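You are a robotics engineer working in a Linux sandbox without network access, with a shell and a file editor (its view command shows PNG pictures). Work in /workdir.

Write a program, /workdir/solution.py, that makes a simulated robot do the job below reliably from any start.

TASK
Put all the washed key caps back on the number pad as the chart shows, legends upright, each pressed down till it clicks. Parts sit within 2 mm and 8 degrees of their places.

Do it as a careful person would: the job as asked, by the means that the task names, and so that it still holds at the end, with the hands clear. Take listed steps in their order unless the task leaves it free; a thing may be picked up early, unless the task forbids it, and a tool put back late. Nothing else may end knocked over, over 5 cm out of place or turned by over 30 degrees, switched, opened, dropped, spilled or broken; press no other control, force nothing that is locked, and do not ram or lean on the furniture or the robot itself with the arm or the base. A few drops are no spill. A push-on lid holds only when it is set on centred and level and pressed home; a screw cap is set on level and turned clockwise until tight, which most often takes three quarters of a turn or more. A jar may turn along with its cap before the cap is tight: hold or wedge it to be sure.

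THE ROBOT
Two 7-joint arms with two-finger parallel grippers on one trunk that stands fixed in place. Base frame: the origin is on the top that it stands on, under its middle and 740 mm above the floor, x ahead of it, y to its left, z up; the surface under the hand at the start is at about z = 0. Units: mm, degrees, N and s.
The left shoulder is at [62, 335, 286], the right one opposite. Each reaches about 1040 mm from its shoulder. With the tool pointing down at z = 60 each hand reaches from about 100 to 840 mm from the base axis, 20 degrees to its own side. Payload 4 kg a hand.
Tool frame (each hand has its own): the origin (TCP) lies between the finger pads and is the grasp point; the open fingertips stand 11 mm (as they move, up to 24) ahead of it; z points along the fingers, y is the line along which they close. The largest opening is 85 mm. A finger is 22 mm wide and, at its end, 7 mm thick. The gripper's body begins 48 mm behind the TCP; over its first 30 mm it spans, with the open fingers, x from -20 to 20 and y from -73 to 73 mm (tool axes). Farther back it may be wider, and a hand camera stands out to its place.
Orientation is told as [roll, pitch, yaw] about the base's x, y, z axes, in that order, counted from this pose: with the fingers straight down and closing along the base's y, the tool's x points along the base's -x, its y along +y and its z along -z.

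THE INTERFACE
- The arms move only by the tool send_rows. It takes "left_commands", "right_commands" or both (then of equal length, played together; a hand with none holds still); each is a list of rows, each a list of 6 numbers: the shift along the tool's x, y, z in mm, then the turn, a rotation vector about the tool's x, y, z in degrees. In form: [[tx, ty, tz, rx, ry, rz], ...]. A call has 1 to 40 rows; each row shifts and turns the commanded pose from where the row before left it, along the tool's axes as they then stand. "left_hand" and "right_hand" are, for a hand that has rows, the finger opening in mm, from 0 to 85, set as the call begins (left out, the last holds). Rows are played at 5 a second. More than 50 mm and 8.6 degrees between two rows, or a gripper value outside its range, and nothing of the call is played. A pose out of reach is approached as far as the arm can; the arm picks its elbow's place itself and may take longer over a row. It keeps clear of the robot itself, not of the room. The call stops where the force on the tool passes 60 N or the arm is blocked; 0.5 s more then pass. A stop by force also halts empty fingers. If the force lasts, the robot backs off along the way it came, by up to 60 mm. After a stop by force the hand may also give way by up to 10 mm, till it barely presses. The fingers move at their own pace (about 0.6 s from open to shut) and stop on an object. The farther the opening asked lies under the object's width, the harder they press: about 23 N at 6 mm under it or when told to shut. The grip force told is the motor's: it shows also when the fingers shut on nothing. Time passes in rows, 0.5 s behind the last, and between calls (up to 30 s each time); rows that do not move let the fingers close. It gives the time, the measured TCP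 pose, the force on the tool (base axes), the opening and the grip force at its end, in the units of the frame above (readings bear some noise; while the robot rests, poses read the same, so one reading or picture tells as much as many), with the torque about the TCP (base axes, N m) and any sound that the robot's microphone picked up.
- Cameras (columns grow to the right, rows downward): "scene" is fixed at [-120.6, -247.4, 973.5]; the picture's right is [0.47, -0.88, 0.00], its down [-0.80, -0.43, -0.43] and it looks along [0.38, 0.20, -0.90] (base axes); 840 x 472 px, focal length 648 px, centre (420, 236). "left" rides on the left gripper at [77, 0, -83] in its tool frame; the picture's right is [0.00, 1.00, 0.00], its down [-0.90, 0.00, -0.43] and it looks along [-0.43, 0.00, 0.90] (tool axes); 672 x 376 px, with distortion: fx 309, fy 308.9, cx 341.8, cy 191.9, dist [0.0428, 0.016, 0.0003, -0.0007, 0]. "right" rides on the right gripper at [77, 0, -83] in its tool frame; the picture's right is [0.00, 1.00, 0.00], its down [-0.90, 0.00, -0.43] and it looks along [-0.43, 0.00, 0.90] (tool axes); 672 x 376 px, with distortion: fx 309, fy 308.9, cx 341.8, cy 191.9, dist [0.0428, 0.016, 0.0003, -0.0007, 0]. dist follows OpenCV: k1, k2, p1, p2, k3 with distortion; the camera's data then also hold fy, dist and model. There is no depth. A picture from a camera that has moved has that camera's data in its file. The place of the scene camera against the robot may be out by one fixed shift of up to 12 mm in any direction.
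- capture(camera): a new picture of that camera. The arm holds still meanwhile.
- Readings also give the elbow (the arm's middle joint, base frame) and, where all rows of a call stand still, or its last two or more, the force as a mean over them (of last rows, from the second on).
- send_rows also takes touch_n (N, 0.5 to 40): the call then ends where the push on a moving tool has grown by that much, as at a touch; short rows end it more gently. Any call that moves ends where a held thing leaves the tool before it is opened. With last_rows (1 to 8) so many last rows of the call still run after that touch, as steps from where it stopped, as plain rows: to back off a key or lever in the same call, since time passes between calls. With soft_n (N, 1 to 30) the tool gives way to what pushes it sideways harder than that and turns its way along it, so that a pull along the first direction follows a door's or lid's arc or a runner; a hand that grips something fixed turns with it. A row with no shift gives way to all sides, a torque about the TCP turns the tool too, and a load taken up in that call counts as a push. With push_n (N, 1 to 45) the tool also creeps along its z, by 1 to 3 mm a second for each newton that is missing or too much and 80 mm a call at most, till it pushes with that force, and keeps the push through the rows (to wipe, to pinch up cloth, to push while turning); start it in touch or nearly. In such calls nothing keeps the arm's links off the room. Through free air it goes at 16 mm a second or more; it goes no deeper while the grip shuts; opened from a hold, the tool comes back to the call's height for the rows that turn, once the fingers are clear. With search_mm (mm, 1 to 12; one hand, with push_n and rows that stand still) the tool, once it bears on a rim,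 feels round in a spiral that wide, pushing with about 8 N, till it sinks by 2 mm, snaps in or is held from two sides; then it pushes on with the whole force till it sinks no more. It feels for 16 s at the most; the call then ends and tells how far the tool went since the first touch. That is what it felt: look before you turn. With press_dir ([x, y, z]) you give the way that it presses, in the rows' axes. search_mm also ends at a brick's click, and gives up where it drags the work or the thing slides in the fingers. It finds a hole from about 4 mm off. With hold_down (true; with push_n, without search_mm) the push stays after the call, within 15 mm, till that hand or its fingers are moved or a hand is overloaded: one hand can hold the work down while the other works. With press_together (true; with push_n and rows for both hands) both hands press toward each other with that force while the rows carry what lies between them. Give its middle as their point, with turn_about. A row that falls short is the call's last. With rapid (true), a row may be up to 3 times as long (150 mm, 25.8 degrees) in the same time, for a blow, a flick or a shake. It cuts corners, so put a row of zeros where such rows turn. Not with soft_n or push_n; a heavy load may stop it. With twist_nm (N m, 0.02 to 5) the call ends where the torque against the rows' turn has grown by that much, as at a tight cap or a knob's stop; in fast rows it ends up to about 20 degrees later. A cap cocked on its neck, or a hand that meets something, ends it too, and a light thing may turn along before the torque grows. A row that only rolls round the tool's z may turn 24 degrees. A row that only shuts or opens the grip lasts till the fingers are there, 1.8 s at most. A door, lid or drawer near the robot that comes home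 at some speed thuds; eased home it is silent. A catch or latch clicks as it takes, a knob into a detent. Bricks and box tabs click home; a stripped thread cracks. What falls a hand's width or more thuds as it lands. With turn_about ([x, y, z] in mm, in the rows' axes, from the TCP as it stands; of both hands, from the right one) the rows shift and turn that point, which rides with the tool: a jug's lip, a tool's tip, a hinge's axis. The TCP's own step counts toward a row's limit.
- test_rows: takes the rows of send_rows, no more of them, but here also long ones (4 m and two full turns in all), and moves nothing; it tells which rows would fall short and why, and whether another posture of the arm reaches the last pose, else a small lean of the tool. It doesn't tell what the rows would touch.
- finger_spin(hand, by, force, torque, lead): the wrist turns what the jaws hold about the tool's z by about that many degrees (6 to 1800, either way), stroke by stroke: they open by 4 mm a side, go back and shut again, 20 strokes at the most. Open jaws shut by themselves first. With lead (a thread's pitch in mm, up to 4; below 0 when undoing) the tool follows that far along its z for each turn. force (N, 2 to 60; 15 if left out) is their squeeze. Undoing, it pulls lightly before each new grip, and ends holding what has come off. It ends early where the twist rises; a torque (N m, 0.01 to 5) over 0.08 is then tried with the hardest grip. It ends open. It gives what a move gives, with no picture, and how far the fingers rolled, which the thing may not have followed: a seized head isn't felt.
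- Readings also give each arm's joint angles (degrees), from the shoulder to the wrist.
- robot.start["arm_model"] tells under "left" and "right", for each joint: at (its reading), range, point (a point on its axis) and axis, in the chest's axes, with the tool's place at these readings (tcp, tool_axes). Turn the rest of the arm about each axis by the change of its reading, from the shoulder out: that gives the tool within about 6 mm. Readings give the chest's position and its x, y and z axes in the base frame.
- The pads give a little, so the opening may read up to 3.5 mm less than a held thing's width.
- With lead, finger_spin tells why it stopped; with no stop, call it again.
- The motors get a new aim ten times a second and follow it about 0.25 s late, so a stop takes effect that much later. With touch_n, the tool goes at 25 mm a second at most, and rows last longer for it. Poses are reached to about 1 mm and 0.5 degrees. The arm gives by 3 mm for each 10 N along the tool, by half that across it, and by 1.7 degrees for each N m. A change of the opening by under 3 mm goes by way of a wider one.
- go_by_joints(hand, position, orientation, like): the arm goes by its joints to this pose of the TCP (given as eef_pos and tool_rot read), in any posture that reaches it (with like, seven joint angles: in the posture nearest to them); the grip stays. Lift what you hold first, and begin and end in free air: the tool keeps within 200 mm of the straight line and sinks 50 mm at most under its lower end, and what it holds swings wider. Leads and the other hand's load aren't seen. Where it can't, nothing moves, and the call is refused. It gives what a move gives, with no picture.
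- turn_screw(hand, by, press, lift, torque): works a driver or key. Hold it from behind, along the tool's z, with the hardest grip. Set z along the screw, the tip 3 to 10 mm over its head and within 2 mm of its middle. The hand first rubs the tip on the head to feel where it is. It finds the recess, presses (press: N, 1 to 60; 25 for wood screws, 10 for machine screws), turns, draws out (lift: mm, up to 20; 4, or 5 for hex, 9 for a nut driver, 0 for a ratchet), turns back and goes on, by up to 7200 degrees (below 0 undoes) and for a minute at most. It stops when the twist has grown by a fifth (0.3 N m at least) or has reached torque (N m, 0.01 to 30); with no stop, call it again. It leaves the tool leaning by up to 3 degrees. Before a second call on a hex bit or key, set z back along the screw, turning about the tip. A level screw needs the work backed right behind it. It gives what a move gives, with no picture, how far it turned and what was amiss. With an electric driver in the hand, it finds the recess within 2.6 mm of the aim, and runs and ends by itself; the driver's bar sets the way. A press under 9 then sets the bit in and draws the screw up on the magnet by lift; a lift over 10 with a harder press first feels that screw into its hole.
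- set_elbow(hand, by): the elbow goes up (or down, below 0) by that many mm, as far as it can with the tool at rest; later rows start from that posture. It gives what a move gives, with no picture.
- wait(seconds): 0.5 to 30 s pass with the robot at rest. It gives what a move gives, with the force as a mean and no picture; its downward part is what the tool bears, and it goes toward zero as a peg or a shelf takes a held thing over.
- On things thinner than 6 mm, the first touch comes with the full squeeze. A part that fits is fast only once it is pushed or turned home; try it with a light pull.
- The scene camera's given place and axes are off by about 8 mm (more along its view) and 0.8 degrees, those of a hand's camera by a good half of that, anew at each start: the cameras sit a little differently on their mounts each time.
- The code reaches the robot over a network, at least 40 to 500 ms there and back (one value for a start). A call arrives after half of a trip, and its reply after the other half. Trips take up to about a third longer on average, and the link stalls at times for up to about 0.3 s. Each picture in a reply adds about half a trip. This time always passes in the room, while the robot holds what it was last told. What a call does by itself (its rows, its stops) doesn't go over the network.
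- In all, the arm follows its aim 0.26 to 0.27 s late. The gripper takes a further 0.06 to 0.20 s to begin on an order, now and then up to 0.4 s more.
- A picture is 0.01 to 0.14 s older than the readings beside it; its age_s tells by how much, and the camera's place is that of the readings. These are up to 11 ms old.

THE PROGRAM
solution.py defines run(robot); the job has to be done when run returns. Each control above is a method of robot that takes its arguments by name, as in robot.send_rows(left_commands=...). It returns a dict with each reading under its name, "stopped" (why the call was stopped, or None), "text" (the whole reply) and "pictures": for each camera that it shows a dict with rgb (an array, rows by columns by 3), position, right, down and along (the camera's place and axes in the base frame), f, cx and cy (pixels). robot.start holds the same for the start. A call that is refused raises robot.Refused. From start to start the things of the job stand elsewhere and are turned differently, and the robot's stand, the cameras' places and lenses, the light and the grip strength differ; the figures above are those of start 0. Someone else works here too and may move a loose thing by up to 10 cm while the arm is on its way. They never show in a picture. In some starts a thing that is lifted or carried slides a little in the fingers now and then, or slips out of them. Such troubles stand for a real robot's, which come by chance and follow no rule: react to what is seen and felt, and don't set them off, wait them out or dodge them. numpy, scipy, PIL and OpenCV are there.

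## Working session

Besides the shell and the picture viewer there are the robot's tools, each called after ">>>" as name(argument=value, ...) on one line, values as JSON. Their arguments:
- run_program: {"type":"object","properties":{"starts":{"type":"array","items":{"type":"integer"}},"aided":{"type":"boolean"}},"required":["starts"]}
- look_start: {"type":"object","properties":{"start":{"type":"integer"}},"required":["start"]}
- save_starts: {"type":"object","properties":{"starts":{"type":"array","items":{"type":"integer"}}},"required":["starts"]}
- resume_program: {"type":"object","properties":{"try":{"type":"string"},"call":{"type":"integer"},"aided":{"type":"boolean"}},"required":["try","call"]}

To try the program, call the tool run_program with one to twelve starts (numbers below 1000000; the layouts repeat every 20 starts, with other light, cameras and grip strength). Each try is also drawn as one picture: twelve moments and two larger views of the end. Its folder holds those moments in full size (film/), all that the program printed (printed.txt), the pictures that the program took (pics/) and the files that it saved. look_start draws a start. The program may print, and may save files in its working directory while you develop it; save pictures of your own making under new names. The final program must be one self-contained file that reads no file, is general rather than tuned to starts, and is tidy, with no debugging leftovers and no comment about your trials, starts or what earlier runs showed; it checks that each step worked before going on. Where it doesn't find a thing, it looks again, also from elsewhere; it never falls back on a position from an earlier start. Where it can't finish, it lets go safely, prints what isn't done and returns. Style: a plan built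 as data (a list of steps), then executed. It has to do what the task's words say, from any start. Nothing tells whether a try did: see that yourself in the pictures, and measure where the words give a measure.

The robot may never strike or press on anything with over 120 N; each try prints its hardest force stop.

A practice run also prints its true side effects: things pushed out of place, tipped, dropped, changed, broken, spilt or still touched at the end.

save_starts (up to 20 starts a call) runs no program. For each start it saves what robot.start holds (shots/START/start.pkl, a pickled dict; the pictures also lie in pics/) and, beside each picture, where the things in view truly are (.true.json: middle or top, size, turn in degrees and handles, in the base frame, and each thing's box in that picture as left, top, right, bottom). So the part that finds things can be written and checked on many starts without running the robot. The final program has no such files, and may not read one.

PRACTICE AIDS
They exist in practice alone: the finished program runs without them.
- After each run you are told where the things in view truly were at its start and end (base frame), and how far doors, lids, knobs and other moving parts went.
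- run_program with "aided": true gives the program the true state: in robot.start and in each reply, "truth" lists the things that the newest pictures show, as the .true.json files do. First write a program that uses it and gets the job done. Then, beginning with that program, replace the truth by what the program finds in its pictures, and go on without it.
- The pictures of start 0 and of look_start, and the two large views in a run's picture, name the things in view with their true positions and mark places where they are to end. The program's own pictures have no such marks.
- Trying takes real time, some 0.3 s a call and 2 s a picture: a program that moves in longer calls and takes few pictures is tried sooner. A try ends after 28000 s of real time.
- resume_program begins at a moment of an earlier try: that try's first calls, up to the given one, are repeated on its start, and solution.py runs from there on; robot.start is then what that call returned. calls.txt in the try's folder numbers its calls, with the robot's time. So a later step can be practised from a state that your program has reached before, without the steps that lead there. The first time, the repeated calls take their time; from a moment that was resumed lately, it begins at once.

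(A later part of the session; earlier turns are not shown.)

>>> run_program(starts=[501,502,505,506,507,510,512,514,516,517,518,519])

```text
start 501: the program ran to its end; ended at 1535 s after 598 calls; force stops 0; side effects: none; picture: runs/033_start501/film.png
truly, at the start (base frame, mm): lock key cap middle [182.0, -16.0, 9.0], turned -29.0 degrees; slash key cap middle [143.0, -63.0, 9.0], turned 51.0 degrees; star key cap middle [207.0, -61.0, 9.0], turned -169.0 degrees; back key cap middle [388.0, 247.0, 9.0], turned -11.0 degrees; seven key cap middle [129.0, 43.0, 9.0], turned 167.0 degrees; eight key cap middle [406.0, 189.0, 9.0], turned 53.0 degrees; nine key cap middle [188.0, 151.0, 9.0], turned 122.0 degrees; minus key cap middle [325.0, 275.0, 9.0], turned 92.0 degrees; four key cap middle [197.0, 43.0, 9.0], turned 88.0 degrees; five key cap middle [393.0, -195.0, 9.0], turned -99.0 degrees; six key cap middle [393.0, 47.0, 9.0], turned -59.0 degrees; plus key cap middle [337.0, -297.0, 9.0], turned -71.0 degrees; one key cap middle [287.0, -294.0, 9.0], turned -45.0 degrees; two key cap middle [402.0, -68.0, 9.0], turned -39.0 degrees; three key cap middle [404.0, -268.0, 9.0], turned -120.0 degrees; enter key cap middle [156.0, -126.0, 9.0], turned 119.0 degrees
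truly, at the end (base frame, mm): lock key cap middle [340.0, 19.0, 17.0], turned -88.0 degrees; slash key cap middle [340.0, 0.0, 17.0], turned -90.0 degrees; star key cap middle [340.0, -19.0, 17.0], turned -90.0 degrees; back key cap middle [340.0, -38.0, 17.0], turned -90.0 degrees; seven key cap middle [321.0, 19.0, 17.0], turned -90.0 degrees; eight key cap middle [321.0, 0.0, 17.0], turned -90.0 degrees; nine key cap middle [321.0, -20.0, 17.0], turned -90.0 degrees; minus key cap middle [321.0, -39.0, 17.0], turned -90.0 degrees; four key cap middle [302.0, 18.0, 17.0], turned -90.0 degrees; five key cap middle [302.0, -1.0, 17.0], turned -90.0 degrees; six key cap middle [302.0, -20.0, 17.0], turned -90.0 degrees; plus key cap middle [302.0, -39.0, 17.0], turned -89.0 degrees; one key cap middle [283.0, 18.0, 17.0], turned -89.0 degrees; two key cap middle [283.0, -1.0, 17.0], turned -90.0 degrees; three key cap middle [283.0, -20.0, 17.0], turned -89.0 degrees; enter key cap middle [274.0, -39.0, 17.0], turned -89.0 degrees
- is on.
Back is on.
Del is on.
8 is on.
9 is on.
0 is on.
6 is on.
4 is on.
7 is on.
Num Lock is on.
/ is on.
* is on.
2 is on.
Enter is on.
Trouble in the step pick: the fingers didn't close on the cap.
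3 is on.
+ is on.
1 is on.
5 is on.
All caps are on the pad.

start 502: the program ran to its end; ended at 1339 s after 576 calls; force stops 0; side effects: none; picture: runs/033_start502/film.png
truly, at the start (base frame, mm): lock key cap middle [179.0, 74.0, 9.0], turned 151.0 degrees; slash key cap middle [411.0, -181.0, 9.0], turned -66.0 degrees; star key cap middle [404.0, 11.0, 9.0], turned 75.0 degrees; back key cap middle [404.0, 149.0, 9.0], turned -130.0 degrees; seven key cap middle [385.0, -128.0, 8.0], turned 105.0 degrees; eight key cap middle [408.0, 234.0, 9.0], turned -13.0 degrees; nine key cap middle [172.0, -15.0, 9.0], turned -92.0 degrees; minus key cap middle [185.0, 149.0, 9.0], turned 118.0 degrees; four key cap middle [162.0, 130.0, 9.0], turned -25.0 degrees; five key cap middle [311.0, -295.0, 9.0], turned -120.0 degrees; six key cap middle [149.0, 35.0, 9.0], turned -98.0 degrees; plus key cap middle [132.0, -286.0, 9.0], turned 130.0 degrees; one key cap middle [135.0, -84.0, 9.0], turned 27.0 degrees; two key cap middle [117.0, 195.0, 9.0], turned -126.0 degrees; three key cap middle [247.0, -282.0, 9.0], turned 162.0 degrees; enter key cap middle [191.0, -65.0, 9.0], turned -48.0 degrees
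truly, at the end (base frame, mm): lock key cap middle [338.0, 20.0, 17.0], turned -89.0 degrees; slash key cap middle [339.0, 1.0, 17.0], turned -89.0 degrees; star key cap middle [339.0, -18.0, 17.0], turned -89.0 degrees; back key cap middle [339.0, -37.0, 17.0], turned -88.0 degrees; seven key cap middle [319.0, 20.0, 17.0], turned -91.0 degrees; eight key cap middle [320.0, 1.0, 17.0], turned -89.0 degrees; nine key cap middle [320.0, -18.0, 17.0], turned -89.0 degrees; minus key cap middle [320.0, -37.0, 17.0], turned -89.0 degrees; four key cap middle [300.0, 20.0, 17.0], turned -89.0 degrees; five key cap middle [300.0, 1.0, 17.0], turned -89.0 degrees; six key cap middle [301.0, -19.0, 17.0], turned -89.0 degrees; plus key cap middle [301.0, -38.0, 17.0], turned -92.0 degrees; one key cap middle [281.0, 19.0, 17.0], turned -89.0 degrees; two key cap middle [281.0, 0.0, 17.0], turned -89.0 degrees; three key cap middle [282.0, -19.0, 17.0], turned -89.0 degrees; enter key cap middle [273.0, -38.0, 17.0], turned -89.0 degrees
8 is on.
2 is on.
Back is on.
- is on.
0 is on.
4 is on.
Num Lock is on.
6 is on.
Del is on.
* is on.
9 is on.
Enter is on.
1 is on.
7 is on.
/ is on.
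3 is on.
+ is on.
5 is on.
All caps are on the pad.

start 505: the program ran to its end; ended at 1392 s after 594 calls; force stops 0; side effects: none; picture: runs/033_start505/film.png
truly, at the start (base frame, mm): lock key cap middle [221.0, 166.0, 9.0], turned 31.0 degrees; slash key cap middle [204.0, -402.0, 9.0], turned 107.0 degrees; star key cap middle [305.0, -179.0, 9.0], turned 140.0 degrees; back key cap middle [420.0, 52.0, 9.0], turned -34.0 degrees; seven key cap middle [418.0, 0.0, 9.0], turned -152.0 degrees; eight key cap middle [173.0, -242.0, 9.0], turned -123.0 degrees; nine key cap middle [116.0, -152.0, 9.0], turned -116.0 degrees; minus key cap middle [184.0, -198.0, 9.0], turned -171.0 degrees; four key cap middle [199.0, -62.0, 9.0], turned -176.0 degrees; five key cap middle [410.0, -387.0, 9.0], turned 137.0 degrees; six key cap middle [140.0, -12.0, 9.0], turned -172.0 degrees; plus key cap middle [253.0, -396.0, 9.0], turned -45.0 degrees; one key cap middle [251.0, -179.0, 9.0], turned 178.0 degrees; two key cap middle [165.0, 101.0, 9.0], turned 167.0 degrees; three key cap middle [393.0, -126.0, 9.0], turned 91.0 degrees; enter key cap middle [159.0, -299.0, 9.0], turned -43.0 degrees
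truly, at the end (base frame, mm): lock key cap middle [335.0, -83.0, 17.0], turned -89.0 degrees; slash key cap middle [335.0, -102.0, 17.0], turned -90.0 degrees; star key cap middle [335.0, -121.0, 17.0], turned -90.0 degrees; back key cap middle [335.0, -140.0, 17.0], turned -90.0 degrees; seven key cap middle [315.0, -83.0, 17.0], turned -90.0 degrees; eight key cap middle [316.0, -102.0, 17.0], turned -89.0 degrees; nine key cap middle [316.0, -121.0, 17.0], turned -90.0 degrees; minus key cap middle [316.0, -140.0, 17.0], turned -90.0 degrees; four key cap middle [296.0, -83.0, 17.0], turned -90.0 degrees; five key cap middle [297.0, -103.0, 17.0], turned -90.0 degrees; six key cap middle [297.0, -122.0, 17.0], turned -90.0 degrees; plus key cap middle [297.0, -141.0, 17.0], turned -90.0 degrees; one key cap middle [277.0, -84.0, 17.0], turned -89.0 degrees; two key cap middle [278.0, -103.0, 17.0], turned -90.0 degrees; three key cap middle [278.0, -122.0, 17.0], turned -90.0 degrees; enter key cap middle [268.0, -141.0, 17.0], turned -91.0 degrees
Back is on.
Del is on.
7 is on.
6 is on.
4 is on.
0 is on.
3 is on.
9 is on.
1 is on.
* is on.
- is on.
8 is on.
Enter is on.
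5 is on.
+ is on.
/ is on.
Num Lock is on.
2 is on.
All caps are on the pad.

start 506: the program ran to its end; ended at 1768 s after 718 calls; force stops 0; side effects: none; picture: runs/033_start506/film.png
truly, at the start (base frame, mm): lock key cap middle [110.0, 36.0, 9.0], turned -32.0 degrees; slash key cap middle [444.0, -304.0, 9.0], turned -101.0 degrees; star key cap middle [316.0, -301.0, 9.0], turned 21.0 degrees; back key cap middle [321.0, 280.0, 9.0], turned -110.0 degrees; seven key cap middle [97.0, -132.0, 9.0], turned -173.0 degrees; eight key cap middle [195.0, 258.0, 9.0], turned -117.0 degrees; nine key cap middle [91.0, -49.0, 9.0], turned 59.0 degrees; minus key cap middle [431.0, 39.0, 9.0], turned 63.0 degrees; four key cap middle [405.0, 147.0, 9.0], turned 12.0 degrees; five key cap middle [416.0, -212.0, 9.0], turned -16.0 degrees; six key cap middle [436.0, 256.0, 9.0], turned -29.0 degrees; plus key cap middle [327.0, -346.0, 9.0], turned 5.0 degrees; one key cap middle [148.0, 28.0, 9.0], turned 102.0 degrees; two key cap middle [188.0, 117.0, 9.0], turned 103.0 degrees; three key cap middle [384.0, -327.0, 9.0], turned -45.0 degrees; enter key cap middle [251.0, -91.0, 14.0], turned 81.0 degrees
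truly, at the end (base frame, mm): lock key cap middle [340.0, 19.0, 17.0], turned -92.0 degrees; slash key cap middle [340.0, -1.0, 17.0], turned -91.0 degrees; star key cap middle [339.0, -20.0, 17.0], turned -91.0 degrees; back key cap middle [339.0, -39.0, 17.0], turned -91.0 degrees; seven key cap middle [321.0, 19.0, 17.0], turned -91.0 degrees; eight key cap middle [321.0, 0.0, 17.0], turned -91.0 degrees; nine key cap middle [320.0, -19.0, 17.0], turned -92.0 degrees; minus key cap middle [320.0, -38.0, 17.0], turned -92.0 degrees; four key cap middle [302.0, 19.0, 17.0], turned -91.0 degrees; five key cap middle [302.0, 0.0, 17.0], turned -91.0 degrees; six key cap middle [301.0, -19.0, 17.0], turned -91.0 degrees; plus key cap middle [301.0, -38.0, 17.0], turned -90.0 degrees; one key cap middle [283.0, 20.0, 17.0], turned -93.0 degrees; two key cap middle [282.0, 1.0, 17.0], turned -91.0 degrees; three key cap middle [282.0, -18.0, 17.0], turned -91.0 degrees; enter key cap middle [272.0, -37.0, 17.0], turned -91.0 degrees
Back is on.
8 is on.
4 is on.
2 is on.
Del is on.
- is on.
Num Lock is on.
9 is on.
Trouble in the step insert: the right arm stopped on its way (stopped (right hand): the held thing left the tool; the commanded pose is now the measured one).
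Enter is on.
7 is on.
5 is on.
* is on.
/ is on.
Trouble in the step insert: the right arm stopped on its way (stopped (right hand): the held thing left the tool; the commanded pose is now the measured one).
+ is on.
0 is on.
1 is on.
6 is on.
3 is on.
All caps are on the pad.

start 507: the program ran to its end; ended at 1668 s after 560 calls; force stops 0; side effects: none; picture: runs/033_start507/film.png
truly, at the start (base frame, mm): lock key cap middle [167.0, 103.0, 9.0], turned -32.0 degrees; star key cap middle [95.0, -108.0, 9.0], turned -100.0 degrees; back key cap middle [397.0, 119.0, 9.0], turned 153.0 degrees; seven key cap middle [138.0, 31.0, 9.0], turned 99.0 degrees; eight key cap middle [157.0, 148.0, 9.0], turned 106.0 degrees; nine key cap middle [403.0, -69.0, 9.0], turned -179.0 degrees; minus key cap middle [175.0, 59.0, 9.0], turned -87.0 degrees; five key cap middle [237.0, -84.0, 9.0], turned 119.0 degrees; six key cap middle [163.0, -26.0, 9.0], turned -70.0 degrees; plus key cap middle [406.0, -184.0, 9.0], turned 12.0 degrees; one key cap middle [355.0, -330.0, 9.0], turned 126.0 degrees; two key cap middle [406.0, 1.0, 9.0], turned 113.0 degrees; three key cap middle [186.0, -253.0, 9.0], turned 161.0 degrees; enter key cap middle [385.0, -236.0, 9.0], turned -125.0 degrees; zero key cap middle [357.0, 239.0, 9.0], turned 80.0 degrees; point key cap middle [194.0, 196.0, 9.0], turned -46.0 degrees
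truly, at the end (base frame, mm): lock key cap middle [338.0, 17.0, 17.0], turned -90.0 degrees; slash key cap middle [339.0, -2.0, 17.0], turned -89.0 degrees; star key cap middle [339.0, -21.0, 17.0], turned -90.0 degrees; back key cap middle [339.0, -40.0, 17.0], turned -90.0 degrees; seven key cap middle [319.0, 17.0, 17.0], turned -89.0 degrees; eight key cap middle [319.0, -2.0, 17.0], turned -90.0 degrees; nine key cap middle [320.0, -21.0, 17.0], turned -89.0 degrees; minus key cap middle [320.0, -40.0, 17.0], turned -90.0 degrees; four key cap middle [300.0, 17.0, 17.0], turned -90.0 degrees; five key cap middle [300.0, -2.0, 17.0], turned -90.0 degrees; six key cap middle [301.0, -21.0, 17.0], turned -90.0 degrees; plus key cap middle [301.0, -40.0, 17.0], turned -89.0 degrees; one key cap middle [281.0, 17.0, 17.0], turned -90.0 degrees; two key cap middle [281.0, -2.0, 17.0], turned -90.0 degrees; three key cap middle [282.0, -21.0, 17.0], turned -90.0 degrees; enter key cap middle [272.0, -40.0, 17.0], turned -91.0 degrees
0 is on.
Del is on.
8 is on.
Trouble in the step pick: the right arm stopped on its way (stopped in row 2 (right hand): the held thing left the tool; the commanded pose is now the measured one).
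Back is on.
Num Lock is on.
- is on.
7 is on.
2 is on.
6 is on.
4 is on.
9 is on.
5 is on.
* is on.
+ is on.
/ is on.
Enter is on.
3 is on.
1 is on.
All caps are on the pad.

start 510: the program ran to its end; ended at 2408 s after 958 calls; force stops 0; side effects: none; picture: runs/033_start510/film.png
truly, at the start (base frame, mm): lock key cap middle [193.0, 157.0, 9.0], turned 67.0 degrees; slash key cap middle [91.0, -227.0, 9.0], turned 73.0 degrees; star key cap middle [211.0, -103.0, 9.0], turned 146.0 degrees; back key cap middle [341.0, 215.0, 9.0], turned 70.0 degrees; seven key cap middle [388.0, -347.0, 9.0], turned -104.0 degrees; eight key cap middle [242.0, 211.0, 9.0], turned 30.0 degrees; nine key cap middle [182.0, 30.0, 9.0], turned -77.0 degrees; minus key cap middle [409.0, 97.0, 9.0], turned -40.0 degrees; four key cap middle [161.0, -59.0, 9.0], turned -147.0 degrees; five key cap middle [168.0, -213.0, 9.0], turned 170.0 degrees; six key cap middle [493.0, 172.0, 9.0], turned -171.0 degrees; plus key cap middle [411.0, -175.0, 9.0], turned 171.0 degrees; one key cap middle [314.0, -331.0, 9.0], turned -80.0 degrees; two key cap middle [269.0, -4.0, 9.0], turned 80.0 degrees; three key cap middle [404.0, -298.0, 9.0], turned 86.0 degrees; enter key cap middle [111.0, -58.0, 9.0], turned -31.0 degrees
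truly, at the end (base frame, mm): lock key cap middle [339.0, -32.0, 17.0], turned -90.0 degrees; slash key cap middle [339.0, -51.0, 17.0], turned -89.0 degrees; star key cap middle [339.0, -70.0, 17.0], turned -90.0 degrees; back key cap middle [339.0, -89.0, 17.0], turned -90.0 degrees; seven key cap middle [320.0, -32.0, 17.0], turned -89.0 degrees; eight key cap middle [320.0, -51.0, 17.0], turned -90.0 degrees; nine key cap middle [320.0, -70.0, 17.0], turned -90.0 degrees; minus key cap middle [320.0, -89.0, 17.0], turned -90.0 degrees; four key cap middle [301.0, -32.0, 17.0], turned -89.0 degrees; five key cap middle [301.0, -51.0, 17.0], turned -91.0 degrees; six key cap middle [301.0, -70.0, 17.0], turned -90.0 degrees; plus key cap middle [301.0, -89.0, 17.0], turned -90.0 degrees; one key cap middle [282.0, -32.0, 17.0], turned -89.0 degrees; two key cap middle [282.0, -51.0, 17.0], turned -89.0 degrees; three key cap middle [282.0, -70.0, 17.0], turned -89.0 degrees; enter key cap middle [272.0, -90.0, 17.0], turned -90.0 degrees
Trouble in the step insert: the left arm stopped on its way (stopped (left hand): the held thing left the tool; the commanded pose is now the measured one).
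8 is on.
Trouble in the step insert: the left arm stopped on its way (stopped (left hand): the held thing left the tool; the commanded pose is now the measured one).
Trouble in the step insert: the right arm stopped on its way (stopped (right hand): the held thing left the tool; the commanded pose is now the measured one).
0 is on.
9 is on.
2 is on.
Del is on.
Enter is on.
4 is on.
* is on.
+ is on.
Trouble in the step pick: the fingers didn't close on the cap.
/ is on.
3 is on.
Trouble in the step insert: the right arm stopped on its way (stopped (right hand): the held thing left the tool; the commanded pose is now the measured one).
7 is on.
Back is on.
- is on.
6 is on.
5 is on.
1 is on.
Num Lock is on.
All caps are on the pad.

start 512: the program ran to its end; ended at 1320 s after 544 calls; force stops 0; side effects: none; picture: runs/033_start512/film.png
truly, at the start (base frame, mm): lock key cap middle [360.0, 162.0, 9.0], turned -127.0 degrees; slash key cap middle [198.0, -73.0, 9.0], turned -58.0 degrees; star key cap middle [404.0, -65.0, 9.0], turned 73.0 degrees; back key cap middle [254.0, 158.0, 9.0], turned -164.0 degrees; seven key cap middle [133.0, -88.0, 9.0], turned 169.0 degrees; eight key cap middle [386.0, 74.0, 9.0], turned -126.0 degrees; nine key cap middle [168.0, -32.0, 9.0], turned 95.0 degrees; minus key cap middle [152.0, -226.0, 9.0], turned 163.0 degrees; four key cap middle [410.0, -241.0, 9.0], turned 16.0 degrees; five key cap middle [170.0, -287.0, 9.0], turned -126.0 degrees; six key cap middle [105.0, 175.0, 9.0], turned -38.0 degrees; plus key cap middle [212.0, -128.0, 9.0], turned 153.0 degrees; one key cap middle [347.0, -371.0, 9.0], turned 97.0 degrees; two key cap middle [404.0, -128.0, 9.0], turned 158.0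 degrees; three key cap middle [254.0, -437.0, 9.0], turned -133.0 degrees; enter key cap middle [422.0, -381.0, 9.0], turned 107.0 degrees
truly, at the end (base frame, mm): lock key cap middle [339.0, -83.0, 17.0], turned -91.0 degrees; slash key cap middle [338.0, -102.0, 17.0], turned -91.0 degrees; star key cap middle [338.0, -121.0, 17.0], turned -91.0 degrees; back key cap middle [338.0, -140.0, 17.0], turned -90.0 degrees; seven key cap middle [320.0, -83.0, 17.0], turned -91.0 degrees; eight key cap middle [319.0, -102.0, 17.0], turned -91.0 degrees; nine key cap middle [319.0, -121.0, 17.0], turned -91.0 degrees; minus key cap middle [319.0, -140.0, 17.0], turned -91.0 degrees; four key cap middle [301.0, -82.0, 17.0], turned -91.0 degrees; five key cap middle [300.0, -102.0, 17.0], turned -91.0 degrees; six key cap middle [300.0, -121.0, 17.0], turned -90.0 degrees; plus key cap middle [299.0, -140.0, 17.0], turned -90.0 degrees; one key cap middle [282.0, -82.0, 17.0], turned -90.0 degrees; two key cap middle [281.0, -101.0, 17.0], turned -92.0 degrees; three key cap middle [281.0, -120.0, 17.0], turned -91.0 degrees; enter key cap middle [271.0, -139.0, 17.0], turned -91.0 degrees
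6 is on.
Num Lock is on.
Back is on.
0 is on.
Del is on.
8 is on.
9 is on.
* is on.
/ is on.
7 is on.
+ is on.
2 is on.
- is on.
4 is on.
5 is on.
Enter is on.
1 is on.
3 is on.
All caps are on the pad.

start 514: the program ran to its end; ended at 1113 s after 485 calls; force stops 0; side effects: none; picture: runs/033_start514/film.png
truly, at the start (base frame, mm): lock key cap middle [210.0, -14.0, 9.0], turned 84.0 degrees; slash key cap middle [225.0, -332.0, 9.0], turned 163.0 degrees; star key cap middle [197.0, 87.0, 9.0], turned 177.0 degrees; back key cap middle [403.0, 161.0, 9.0], turned 98.0 degrees; seven key cap middle [165.0, 33.0, 9.0], turned 89.0 degrees; eight key cap middle [121.0, 234.0, 9.0], turned 142.0 degrees; nine key cap middle [171.0, 140.0, 9.0], turned -161.0 degrees; minus key cap middle [394.0, 28.0, 9.0], turned 99.0 degrees; five key cap middle [322.0, -324.0, 9.0], turned 78.0 degrees; six key cap middle [333.0, 71.0, 14.0], turned 59.0 degrees; plus key cap middle [131.0, -115.0, 9.0], turned -88.0 degrees; one key cap middle [404.0, -205.0, 9.0], turned 90.0 degrees; two key cap middle [338.0, 270.0, 9.0], turned -4.0 degrees; three key cap middle [117.0, -163.0, 9.0], turned -161.0 degrees; enter key cap middle [164.0, -75.0, 9.0], turned -74.0 degrees; zero key cap middle [118.0, 19.0, 9.0], turned -88.0 degrees
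truly, at the end (base frame, mm): lock key cap middle [337.0, 19.0, 17.0], turned -90.0 degrees; slash key cap middle [337.0, 0.0, 17.0], turned -90.0 degrees; star key cap middle [337.0, -19.0, 17.0], turned -90.0 degrees; back key cap middle [337.0, -38.0, 17.0], turned -90.0 degrees; seven key cap middle [318.0, 19.0, 17.0], turned -90.0 degrees; eight key cap middle [318.0, 0.0, 17.0], turned -90.0 degrees; nine key cap middle [318.0, -19.0, 17.0], turned -90.0 degrees; minus key cap middle [318.0, -38.0, 17.0], turned -90.0 degrees; four key cap middle [299.0, 19.0, 17.0], turned -90.0 degrees; five key cap middle [299.0, 0.0, 17.0], turned -90.0 degrees; six key cap middle [299.0, -19.0, 17.0], turned -88.0 degrees; plus key cap middle [299.0, -38.0, 17.0], turned -91.0 degrees; one key cap middle [280.0, 19.0, 17.0], turned -90.0 degrees; two key cap middle [280.0, 0.0, 17.0], turned -90.0 degrees; three key cap middle [280.0, -19.0, 17.0], turned -90.0 degrees; enter key cap middle [271.0, -38.0, 17.0], turned -90.0 degrees
2 is on.
8 is on.
Back is on.
9 is on.
4 is on.
* is on.
6 is on.
7 is on.
0 is on.
- is on.
Num Lock is on.
Enter is on.
Del is on.
+ is on.
3 is on.
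1 is on.
5 is on.
/ is on.
All caps are on the pad.

start 516: the program ran to its end; ended at 2391 s after 914 calls; force stops 0; side effects: none; picture: runs/033_start516/film.png
truly, at the start (base frame, mm): lock key cap middle [396.0, 21.0, 9.0], turned 163.0 degrees; slash key cap middle [271.0, -288.0, 9.0], turned 62.0 degrees; star key cap middle [383.0, -308.0, 9.0], turned -80.0 degrees; back key cap middle [307.0, 270.0, 9.0], turned -154.0 degrees; seven key cap middle [429.0, -155.0, 9.0], turned -5.0 degrees; eight key cap middle [187.0, -44.0, 9.0], turned -38.0 degrees; nine key cap middle [415.0, -64.0, 9.0], turned 24.0 degrees; minus key cap middle [450.0, 179.0, 9.0], turned 165.0 degrees; four key cap middle [183.0, 200.0, 9.0], turned -20.0 degrees; five key cap middle [377.0, -349.0, 9.0], turned 6.0 degrees; six key cap middle [170.0, 260.0, 9.0], turned 27.0 degrees; plus key cap middle [113.0, 14.0, 9.0], turned 23.0 degrees; one key cap middle [200.0, -87.0, 9.0], turned -3.0 degrees; two key cap middle [417.0, 100.0, 9.0], turned -99.0 degrees; three key cap middle [135.0, -66.0, 9.0], turned 13.0 degrees; enter key cap middle [217.0, -178.0, 10.0], turned -104.0 degrees
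truly, at the end (base frame, mm): lock key cap middle [341.0, 23.0, 17.0], turned -90.0 degrees; slash key cap middle [341.0, 4.0, 17.0], turned -89.0 degrees; star key cap middle [341.0, -15.0, 17.0], turned -89.0 degrees; back key cap middle [341.0, -34.0, 17.0], turned -90.0 degrees; seven key cap middle [322.0, 23.0, 17.0], turned -90.0 degrees; eight key cap middle [322.0, 4.0, 17.0], turned -90.0 degrees; nine key cap middle [322.0, -15.0, 17.0], turned -90.0 degrees; minus key cap middle [322.0, -34.0, 17.0], turned -90.0 degrees; four key cap middle [303.0, 23.0, 17.0], turned -89.0 degrees; five key cap middle [303.0, 4.0, 17.0], turned -89.0 degrees; six key cap middle [303.0, -15.0, 17.0], turned -90.0 degrees; plus key cap middle [303.0, -34.0, 17.0], turned -90.0 degrees; one key cap middle [283.0, 23.0, 17.0], turned -90.0 degrees; two key cap middle [284.0, 4.0, 17.0], turned -90.0 degrees; three key cap middle [284.0, -15.0, 17.0], turned -89.0 degrees; enter key cap middle [274.0, -34.0, 17.0], turned -89.0 degrees
Back is on.
6 is on.
4 is on.
2 is on.
0 is on.
Num Lock is on.
Trouble in the step insert: the right arm stopped on its way (stopped (right hand): the held thing left the tool; the commanded pose is now the measured one).
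Trouble in the step pick: the right arm stopped on its way (stopped in row 2 (right hand): the held thing left the tool; the commanded pose is now the measured one).
9 is on.
3 is on.
1 is on.
7 is on.
Enter is on.
Del is on.
/ is on.
* is on.
5 is on.
Trouble in the step insert: the left arm stopped on its way (stopped (left hand): the held thing left the tool; the commanded pose is now the measured one).
Trouble in the step lay: the cap slipped out of the fingers.
- is on.
8 is on.
+ is on.
All caps are on the pad.

start 517: the program ran to its end; ended at 1656 s after 656 calls; force stops 0; side effects: none; picture: runs/033_start517/film.png
truly, at the start (base frame, mm): lock key cap middle [114.0, 28.0, 9.0], turned 154.0 degrees; slash key cap middle [217.0, -139.0, 9.0], turned -53.0 degrees; star key cap middle [283.0, -412.0, 9.0], turned -150.0 degrees; back key cap middle [433.0, 63.0, 9.0], turned -140.0 degrees; seven key cap middle [417.0, -139.0, 9.0], turned -11.0 degrees; eight key cap middle [147.0, -59.0, 9.0], turned -60.0 degrees; nine key cap middle [150.0, -394.0, 9.0], turned 117.0 degrees; minus key cap middle [147.0, -102.0, 9.0], turned -134.0 degrees; four key cap middle [143.0, 114.0, 9.0], turned 7.0 degrees; five key cap middle [397.0, -90.0, 9.0], turned -64.0 degrees; six key cap middle [170.0, 24.0, 9.0], turned -8.0 degrees; plus key cap middle [225.0, -430.0, 9.0], turned -176.0 degrees; one key cap middle [187.0, -64.0, 9.0], turned -153.0 degrees; two key cap middle [433.0, 137.0, 9.0], turned 43.0 degrees; three key cap middle [372.0, -306.0, 14.0], turned 137.0 degrees; enter key cap middle [93.0, -237.0, 9.0], turned 131.0 degrees
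truly, at the end (base frame, mm): lock key cap middle [338.0, -79.0, 17.0], turned -89.0 degrees; slash key cap middle [338.0, -99.0, 17.0], turned -88.0 degrees; star key cap middle [339.0, -118.0, 17.0], turned -88.0 degrees; back key cap middle [339.0, -137.0, 17.0], turned -89.0 degrees; seven key cap middle [319.0, -80.0, 17.0], turned -89.0 degrees; eight key cap middle [319.0, -99.0, 17.0], turned -89.0 degrees; nine key cap middle [320.0, -118.0, 17.0], turned -89.0 degrees; minus key cap middle [320.0, -137.0, 17.0], turned -88.0 degrees; four key cap middle [300.0, -80.0, 17.0], turned -87.0 degrees; five key cap middle [300.0, -99.0, 17.0], turned -88.0 degrees; six key cap middle [301.0, -118.0, 17.0], turned -89.0 degrees; plus key cap middle [301.0, -137.0, 17.0], turned -88.0 degrees; one key cap middle [281.0, -81.0, 17.0], turned -89.0 degrees; two key cap middle [281.0, -100.0, 17.0], turned -89.0 degrees; three key cap middle [282.0, -119.0, 17.0], turned -89.0 degrees; enter key cap middle [273.0, -138.0, 17.0], turned -88.0 degrees
Del is on.
2 is on.
4 is on.
Back is on.
Num Lock is on.
6 is on.
0 is on.
8 is on.
1 is on.
5 is on.
- is on.
/ is on.
Enter is on.
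3 is on.
9 is on.
* is on.
+ is on.
7 is on.
All caps are on the pad.

start 518: the program ran to its end; ended at 1381 s after 546 calls; force stops 0; side effects: none; picture: runs/033_start518/film.png
truly, at the start (base frame, mm): lock key cap middle [155.0, 63.0, 9.0], turned -153.0 degrees; slash key cap middle [409.0, -230.0, 9.0], turned 84.0 degrees; star key cap middle [236.0, -325.0, 9.0], turned 76.0 degrees; back key cap middle [199.0, 158.0, 9.0], turned 78.0 degrees; seven key cap middle [130.0, -83.0, 9.0], turned 130.0 degrees; eight key cap middle [201.0, -38.0, 9.0], turned -96.0 degrees; nine key cap middle [239.0, -288.0, 9.0], turned -171.0 degrees; minus key cap middle [417.0, -26.0, 9.0], turned -19.0 degrees; four key cap middle [204.0, 37.0, 9.0], turned 78.0 degrees; five key cap middle [399.0, -136.0, 9.0], turned 57.0 degrees; six key cap middle [288.0, 268.0, 9.0], turned 104.0 degrees; plus key cap middle [131.0, -157.0, 9.0], turned -101.0 degrees; one key cap middle [403.0, 23.0, 9.0], turned -137.0 degrees; two key cap middle [104.0, 25.0, 9.0], turned -8.0 degrees; three key cap middle [296.0, -338.0, 9.0], turned 39.0 degrees; enter key cap middle [142.0, -30.0, 9.0], turned -51.0 degrees
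truly, at the end (base frame, mm): lock key cap middle [337.0, 17.0, 17.0], turned -91.0 degrees; slash key cap middle [337.0, -2.0, 17.0], turned -90.0 degrees; star key cap middle [337.0, -21.0, 17.0], turned -89.0 degrees; back key cap middle [337.0, -40.0, 17.0], turned -90.0 degrees; seven key cap middle [318.0, 17.0, 17.0], turned -90.0 degrees; eight key cap middle [318.0, -2.0, 17.0], turned -90.0 degrees; nine key cap middle [318.0, -21.0, 17.0], turned -90.0 degrees; minus key cap middle [318.0, -40.0, 17.0], turned -89.0 degrees; four key cap middle [299.0, 17.0, 17.0], turned -90.0 degrees; five key cap middle [299.0, -2.0, 17.0], turned -90.0 degrees; six key cap middle [299.0, -21.0, 17.0], turned -89.0 degrees; plus key cap middle [299.0, -40.0, 17.0], turned -90.0 degrees; one key cap middle [280.0, 17.0, 17.0], turned -90.0 degrees; two key cap middle [280.0, -2.0, 17.0], turned -90.0 degrees; three key cap middle [280.0, -22.0, 17.0], turned -90.0 degrees; enter key cap middle [271.0, -41.0, 17.0], turned -90.0 degrees
0 is on.
Back is on.
Del is on.
Num Lock is on.
4 is on.
2 is on.
1 is on.
Enter is on.
- is on.
8 is on.
7 is on.
5 is on.
+ is on.
/ is on.
9 is on.
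* is on.
3 is on.
6 is on.
All caps are on the pad.

start 519: the program ran to its end; ended at 1904 s after 703 calls; force stops 0; side effects: none; picture: runs/033_start519/film.png
truly, at the start (base frame, mm): lock key cap middle [410.0, -296.0, 9.0], turned 94.0 degrees; slash key cap middle [185.0, 4.0, 9.0], turned -23.0 degrees; star key cap middle [401.0, -142.0, 9.0], turned 167.0 degrees; back key cap middle [416.0, 94.0, 9.0], turned 58.0 degrees; seven key cap middle [273.0, -450.0, 9.0], turned -175.0 degrees; eight key cap middle [211.0, -137.0, 9.0], turned 172.0 degrees; nine key cap middle [418.0, -198.0, 9.0], turned -12.0 degrees; minus key cap middle [159.0, 103.0, 9.0], turned 149.0 degrees; four key cap middle [310.0, 116.0, 9.0], turned -97.0 degrees; five key cap middle [390.0, -280.0, 9.0], turned 107.0 degrees; six key cap middle [392.0, -35.0, 9.0], turned 109.0 degrees; plus key cap middle [301.0, -222.0, 9.0], turned 17.0 degrees; one key cap middle [316.0, -454.0, 9.0], turned -138.0 degrees; two key cap middle [355.0, 112.0, 9.0], turned 140.0 degrees; enter key cap middle [146.0, -275.0, 9.0], turned -172.0 degrees; zero key cap middle [115.0, -200.0, 9.0], turned -13.0 degrees
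truly, at the end (base frame, mm): lock key cap middle [339.0, -131.0, 17.0], turned -90.0 degrees; slash key cap middle [339.0, -150.0, 17.0], turned -91.0 degrees; star key cap middle [339.0, -169.0, 17.0], turned -90.0 degrees; back key cap middle [338.0, -188.0, 17.0], turned -90.0 degrees; seven key cap middle [320.0, -131.0, 17.0], turned -90.0 degrees; eight key cap middle [320.0, -150.0, 17.0], turned -90.0 degrees; nine key cap middle [319.0, -169.0, 17.0], turned -91.0 degrees; minus key cap middle [319.0, -188.0, 17.0], turned -90.0 degrees; four key cap middle [301.0, -131.0, 17.0], turned -90.0 degrees; five key cap middle [301.0, -150.0, 17.0], turned -90.0 degrees; six key cap middle [300.0, -169.0, 17.0], turned -91.0 degrees; plus key cap middle [300.0, -188.0, 17.0], turned -91.0 degrees; one key cap middle [282.0, -131.0, 17.0], turned -90.0 degrees; two key cap middle [281.0, -150.0, 17.0], turned -91.0 degrees; three key cap middle [281.0, -169.0, 17.0], turned -91.0 degrees; enter key cap middle [272.0, -188.0, 17.0], turned -90.0 degrees
4 is on.
2 is on.
- is on.
Back is on.
/ is on.
6 is on.
8 is on.
* is on.
Del is on.
9 is on.
0 is on.
+ is on.
Enter is on.
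3 is on.
7 is on.
1 is on.
5 is on.
Num Lock is on.
All caps are on the pad.
```

```bash
cd /workdir && cmp solution.py vers/solution_v11.py && echo same && wc solution.py && ls runs | tail -15 && ls runs/033_start501 && ls runs/033_start501/pics | sort -n | tail -8
```

```text
same
  2245  13323 112030 solution.py
032_start429
032_start434
032_start436
033_start501
033_start502
033_start505
033_start506
033_start507
033_start510
033_start512
033_start514
033_start516
033_start517
033_start518
033_start519
calls.txt
film
film.png
pics
printed.txt
solution.py
632_right.json
632_right.png
641_right.json
641_right.png
652_right.json
652_right.png
654_right.json
654_right.png
```

```bash
cd /workdir && for d in runs/033_*; do echo "== $d"; tail -n 4 $d/printed.txt; done; grep -nE "open\(|pickle|imwrite|\.save\(|truth|import " solution.py
```

```text
== runs/033_start501
+ is on.
1 is on.
5 is on.
All caps are on the pad.
== runs/033_start502
3 is on.
+ is on.
5 is on.
All caps are on the pad.
== runs/033_start505
/ is on.
Num Lock is on.
2 is on.
All caps are on the pad.
== runs/033_start506
1 is on.
6 is on.
3 is on.
All caps are on the pad.
== runs/033_start507
Enter is on.
3 is on.
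1 is on.
All caps are on the pad.
== runs/033_start510
5 is on.
1 is on.
Num Lock is on.
All caps are on the pad.
== runs/033_start512
Enter is on.
1 is on.
3 is on.
All caps are on the pad.
== runs/033_start514
1 is on.
5 is on.
/ is on.
All caps are on the pad.
== runs/033_start516
- is on.
8 is on.
+ is on.
All caps are on the pad.
== runs/033_start517
* is on.
+ is on.
7 is on.
All caps are on the pad.
== runs/033_start518
* is on.
3 is on.
6 is on.
All caps are on the pad.
== runs/033_start519
1 is on.
5 is on.
Num Lock is on.
All caps are on the pad.
7:import base64
8:import copy
9:import heapq
10:import itertools
11:import zlib
12:from collections import deque
13:from dataclasses import dataclass, field, replace
14:from functools import cache, cached_property
16:import cv2
17:import numpy as np
18:from scipy.optimize import least_squares
19:from scipy.spatial.transform import Rotation
```

```bash
cd /workdir && cat > /tmp/mont.py <<'E'
import glob,os,cv2,numpy as np
tiles=[]
for d in sorted(glob.glob('runs/033_*')):
    fs=sorted(glob.glob(d+'/pics/*.png'),key=lambda p:int(os.path.basename(p).split('_')[0]))
    fs=[f for f in fs if 'scene' not in f]
    print(d,[os.path.basename(f) for f in fs[-3:]], sorted(os.listdir(d+'/film'))[-3:])
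    im=cv2.imread(fs[-1])
    cv2.putText(im,d[-3:],(8,26),0,0.9,(0,0,255),2)
    tiles.append(im)
rows=[np.hstack(tiles[i:i+3]) for i in range(0,12,3)]
cv2.imwrite('/tmp/m033.png',np.vstack(rows))
E
python3 /tmp/mont.py
```

```text
runs/033_start501 ['641_right.png', '652_right.png', '654_right.png'] ['09_1150s.png', '10_1353s.png', '11_1535s.png']
runs/033_start502 ['617_right.png', '627_right.png', '629_right.png'] ['09_1002s.png', '10_1173s.png', '11_1339s.png']
runs/033_start505 ['634_left.png', '646_left.png', '648_left.png'] ['09_1051s.png', '10_1233s.png', '11_1392s.png']
runs/033_start506 ['764_left.png', '774_left.png', '776_left.png'] ['09_1226s.png', '10_1521s.png', '11_1768s.png']
runs/033_start507 ['603_right.png', '614_right.png', '616_right.png'] ['09_1260s.png', '10_1475s.png', '11_1668s.png']
runs/033_start510 ['1009_right.png', '1019_right.png', '1021_right.png'] ['09_1625s.png', '10_2004s.png', '11_2408s.png']
runs/033_start512 ['587_right.png', '597_right.png', '599_right.png'] ['09_974s.png', '10_1140s.png', '11_1320s.png']
runs/033_start514 ['522_left.png', '532_left.png', '534_left.png'] ['09_893s.png', '10_999s.png', '11_1113s.png']
runs/033_start516 ['965_right.png', '975_right.png', '977_right.png'] ['09_1653s.png', '10_2048s.png', '11_2391s.png']
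runs/033_start517 ['702_right.png', '713_right.png', '715_right.png'] ['09_1187s.png', '10_1472s.png', '11_1656s.png']
runs/033_start518 ['587_left.png', '598_left.png', '600_left.png'] ['09_1034s.png', '10_1222s.png', '11_1381s.png']
runs/033_start519 ['750_right.png', '760_right.png', '763_right.png'] ['09_1381s.png', '10_1618s.png', '11_1904s.png']
```

View /tmp/m033.png

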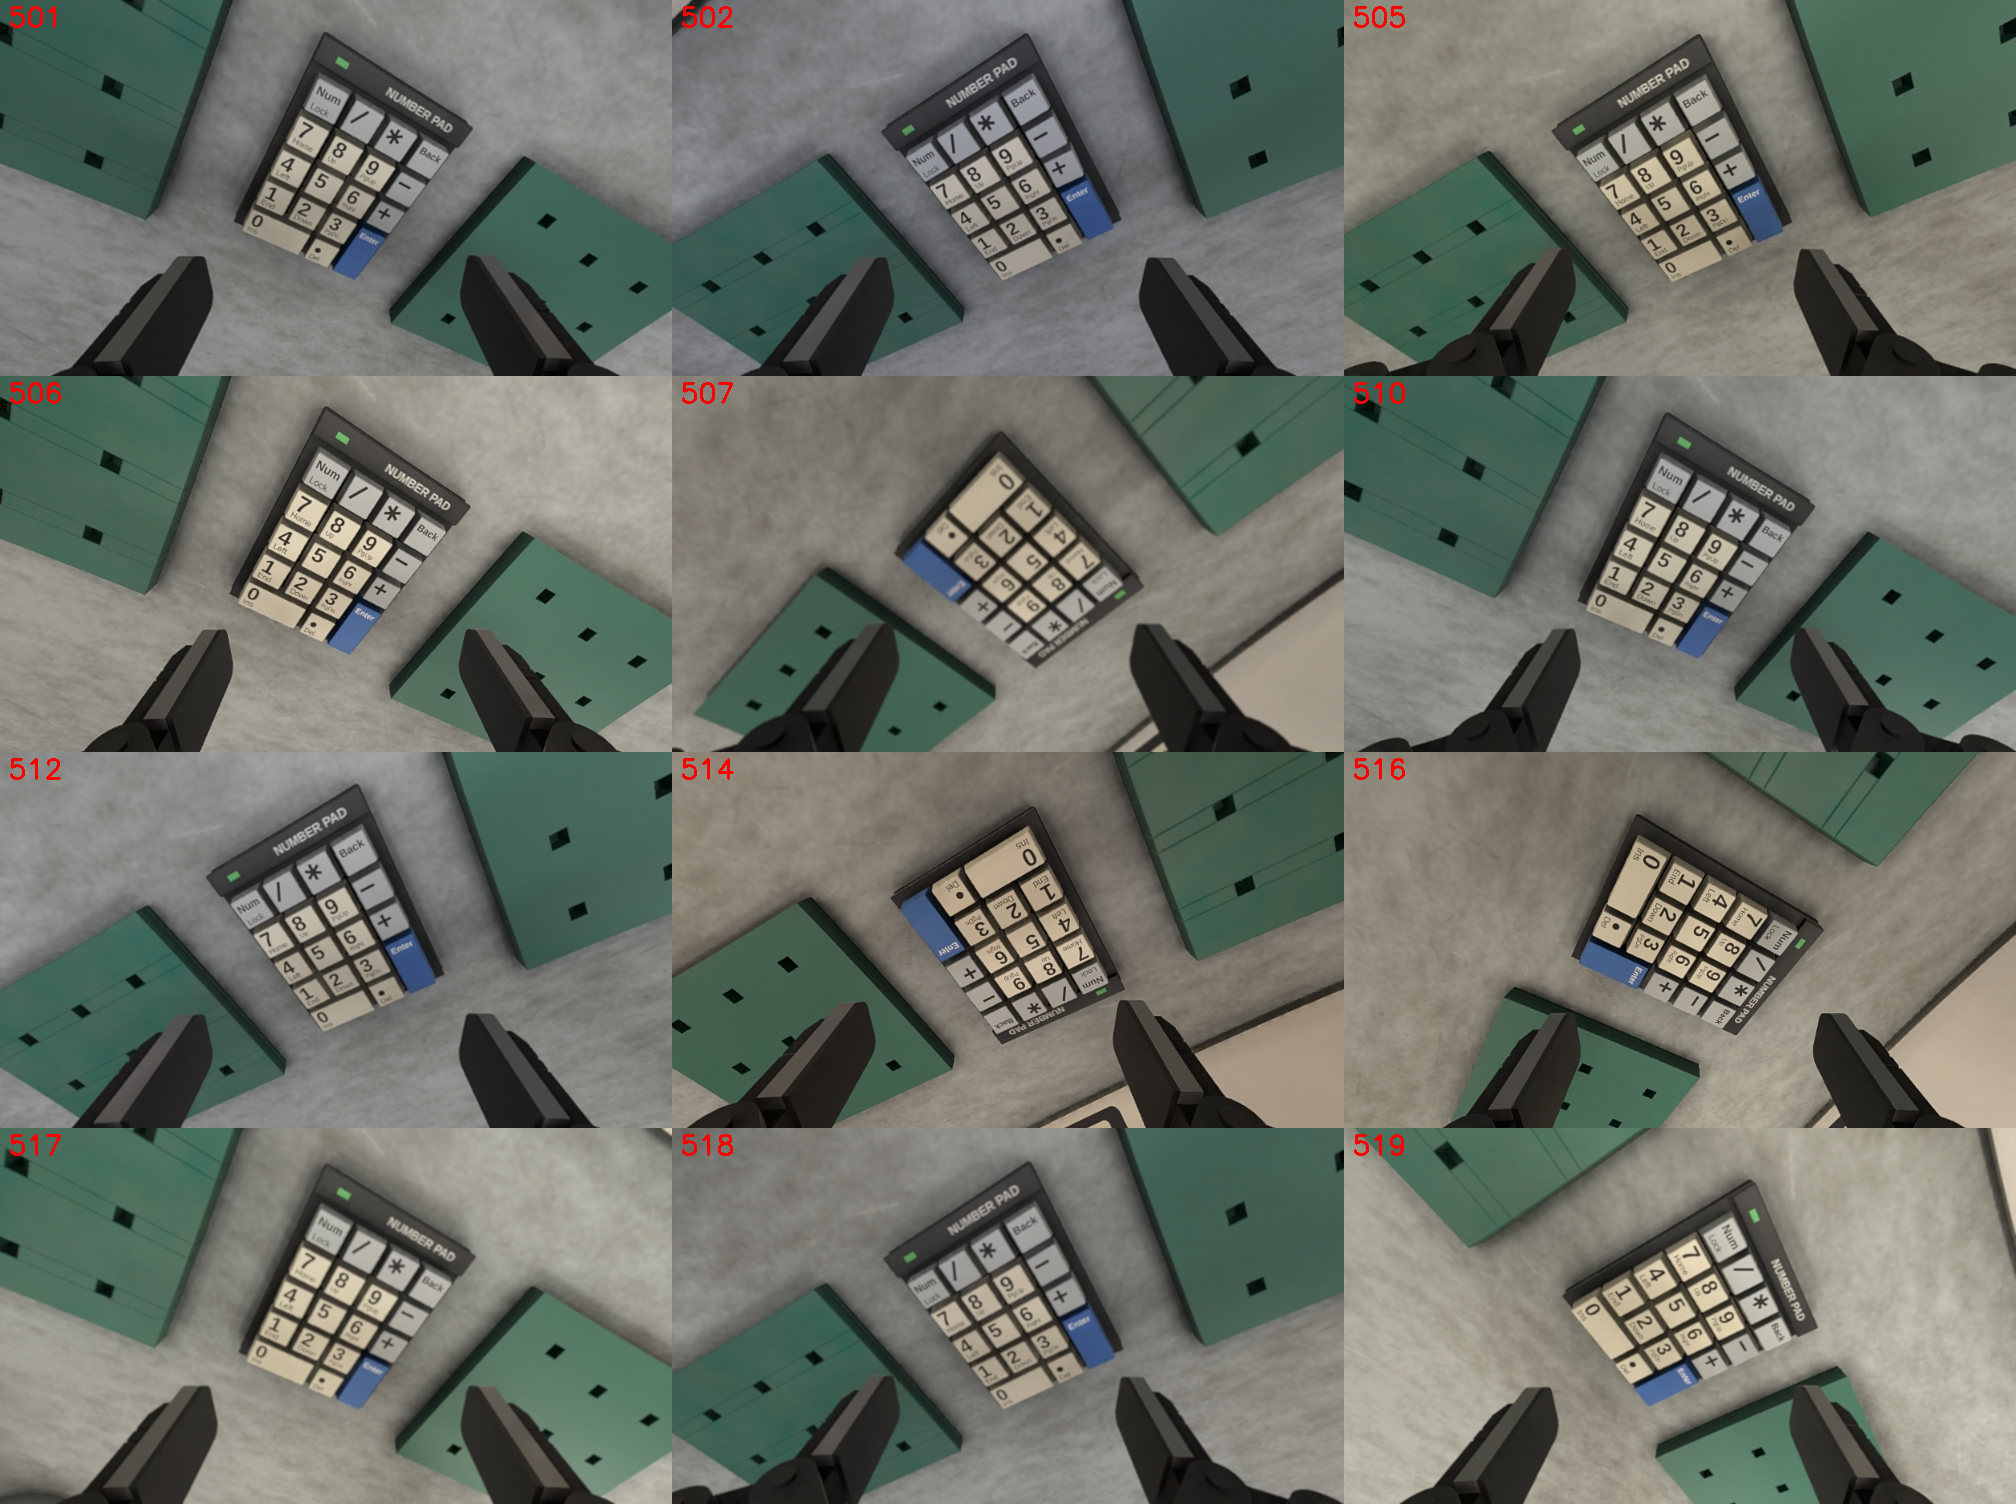

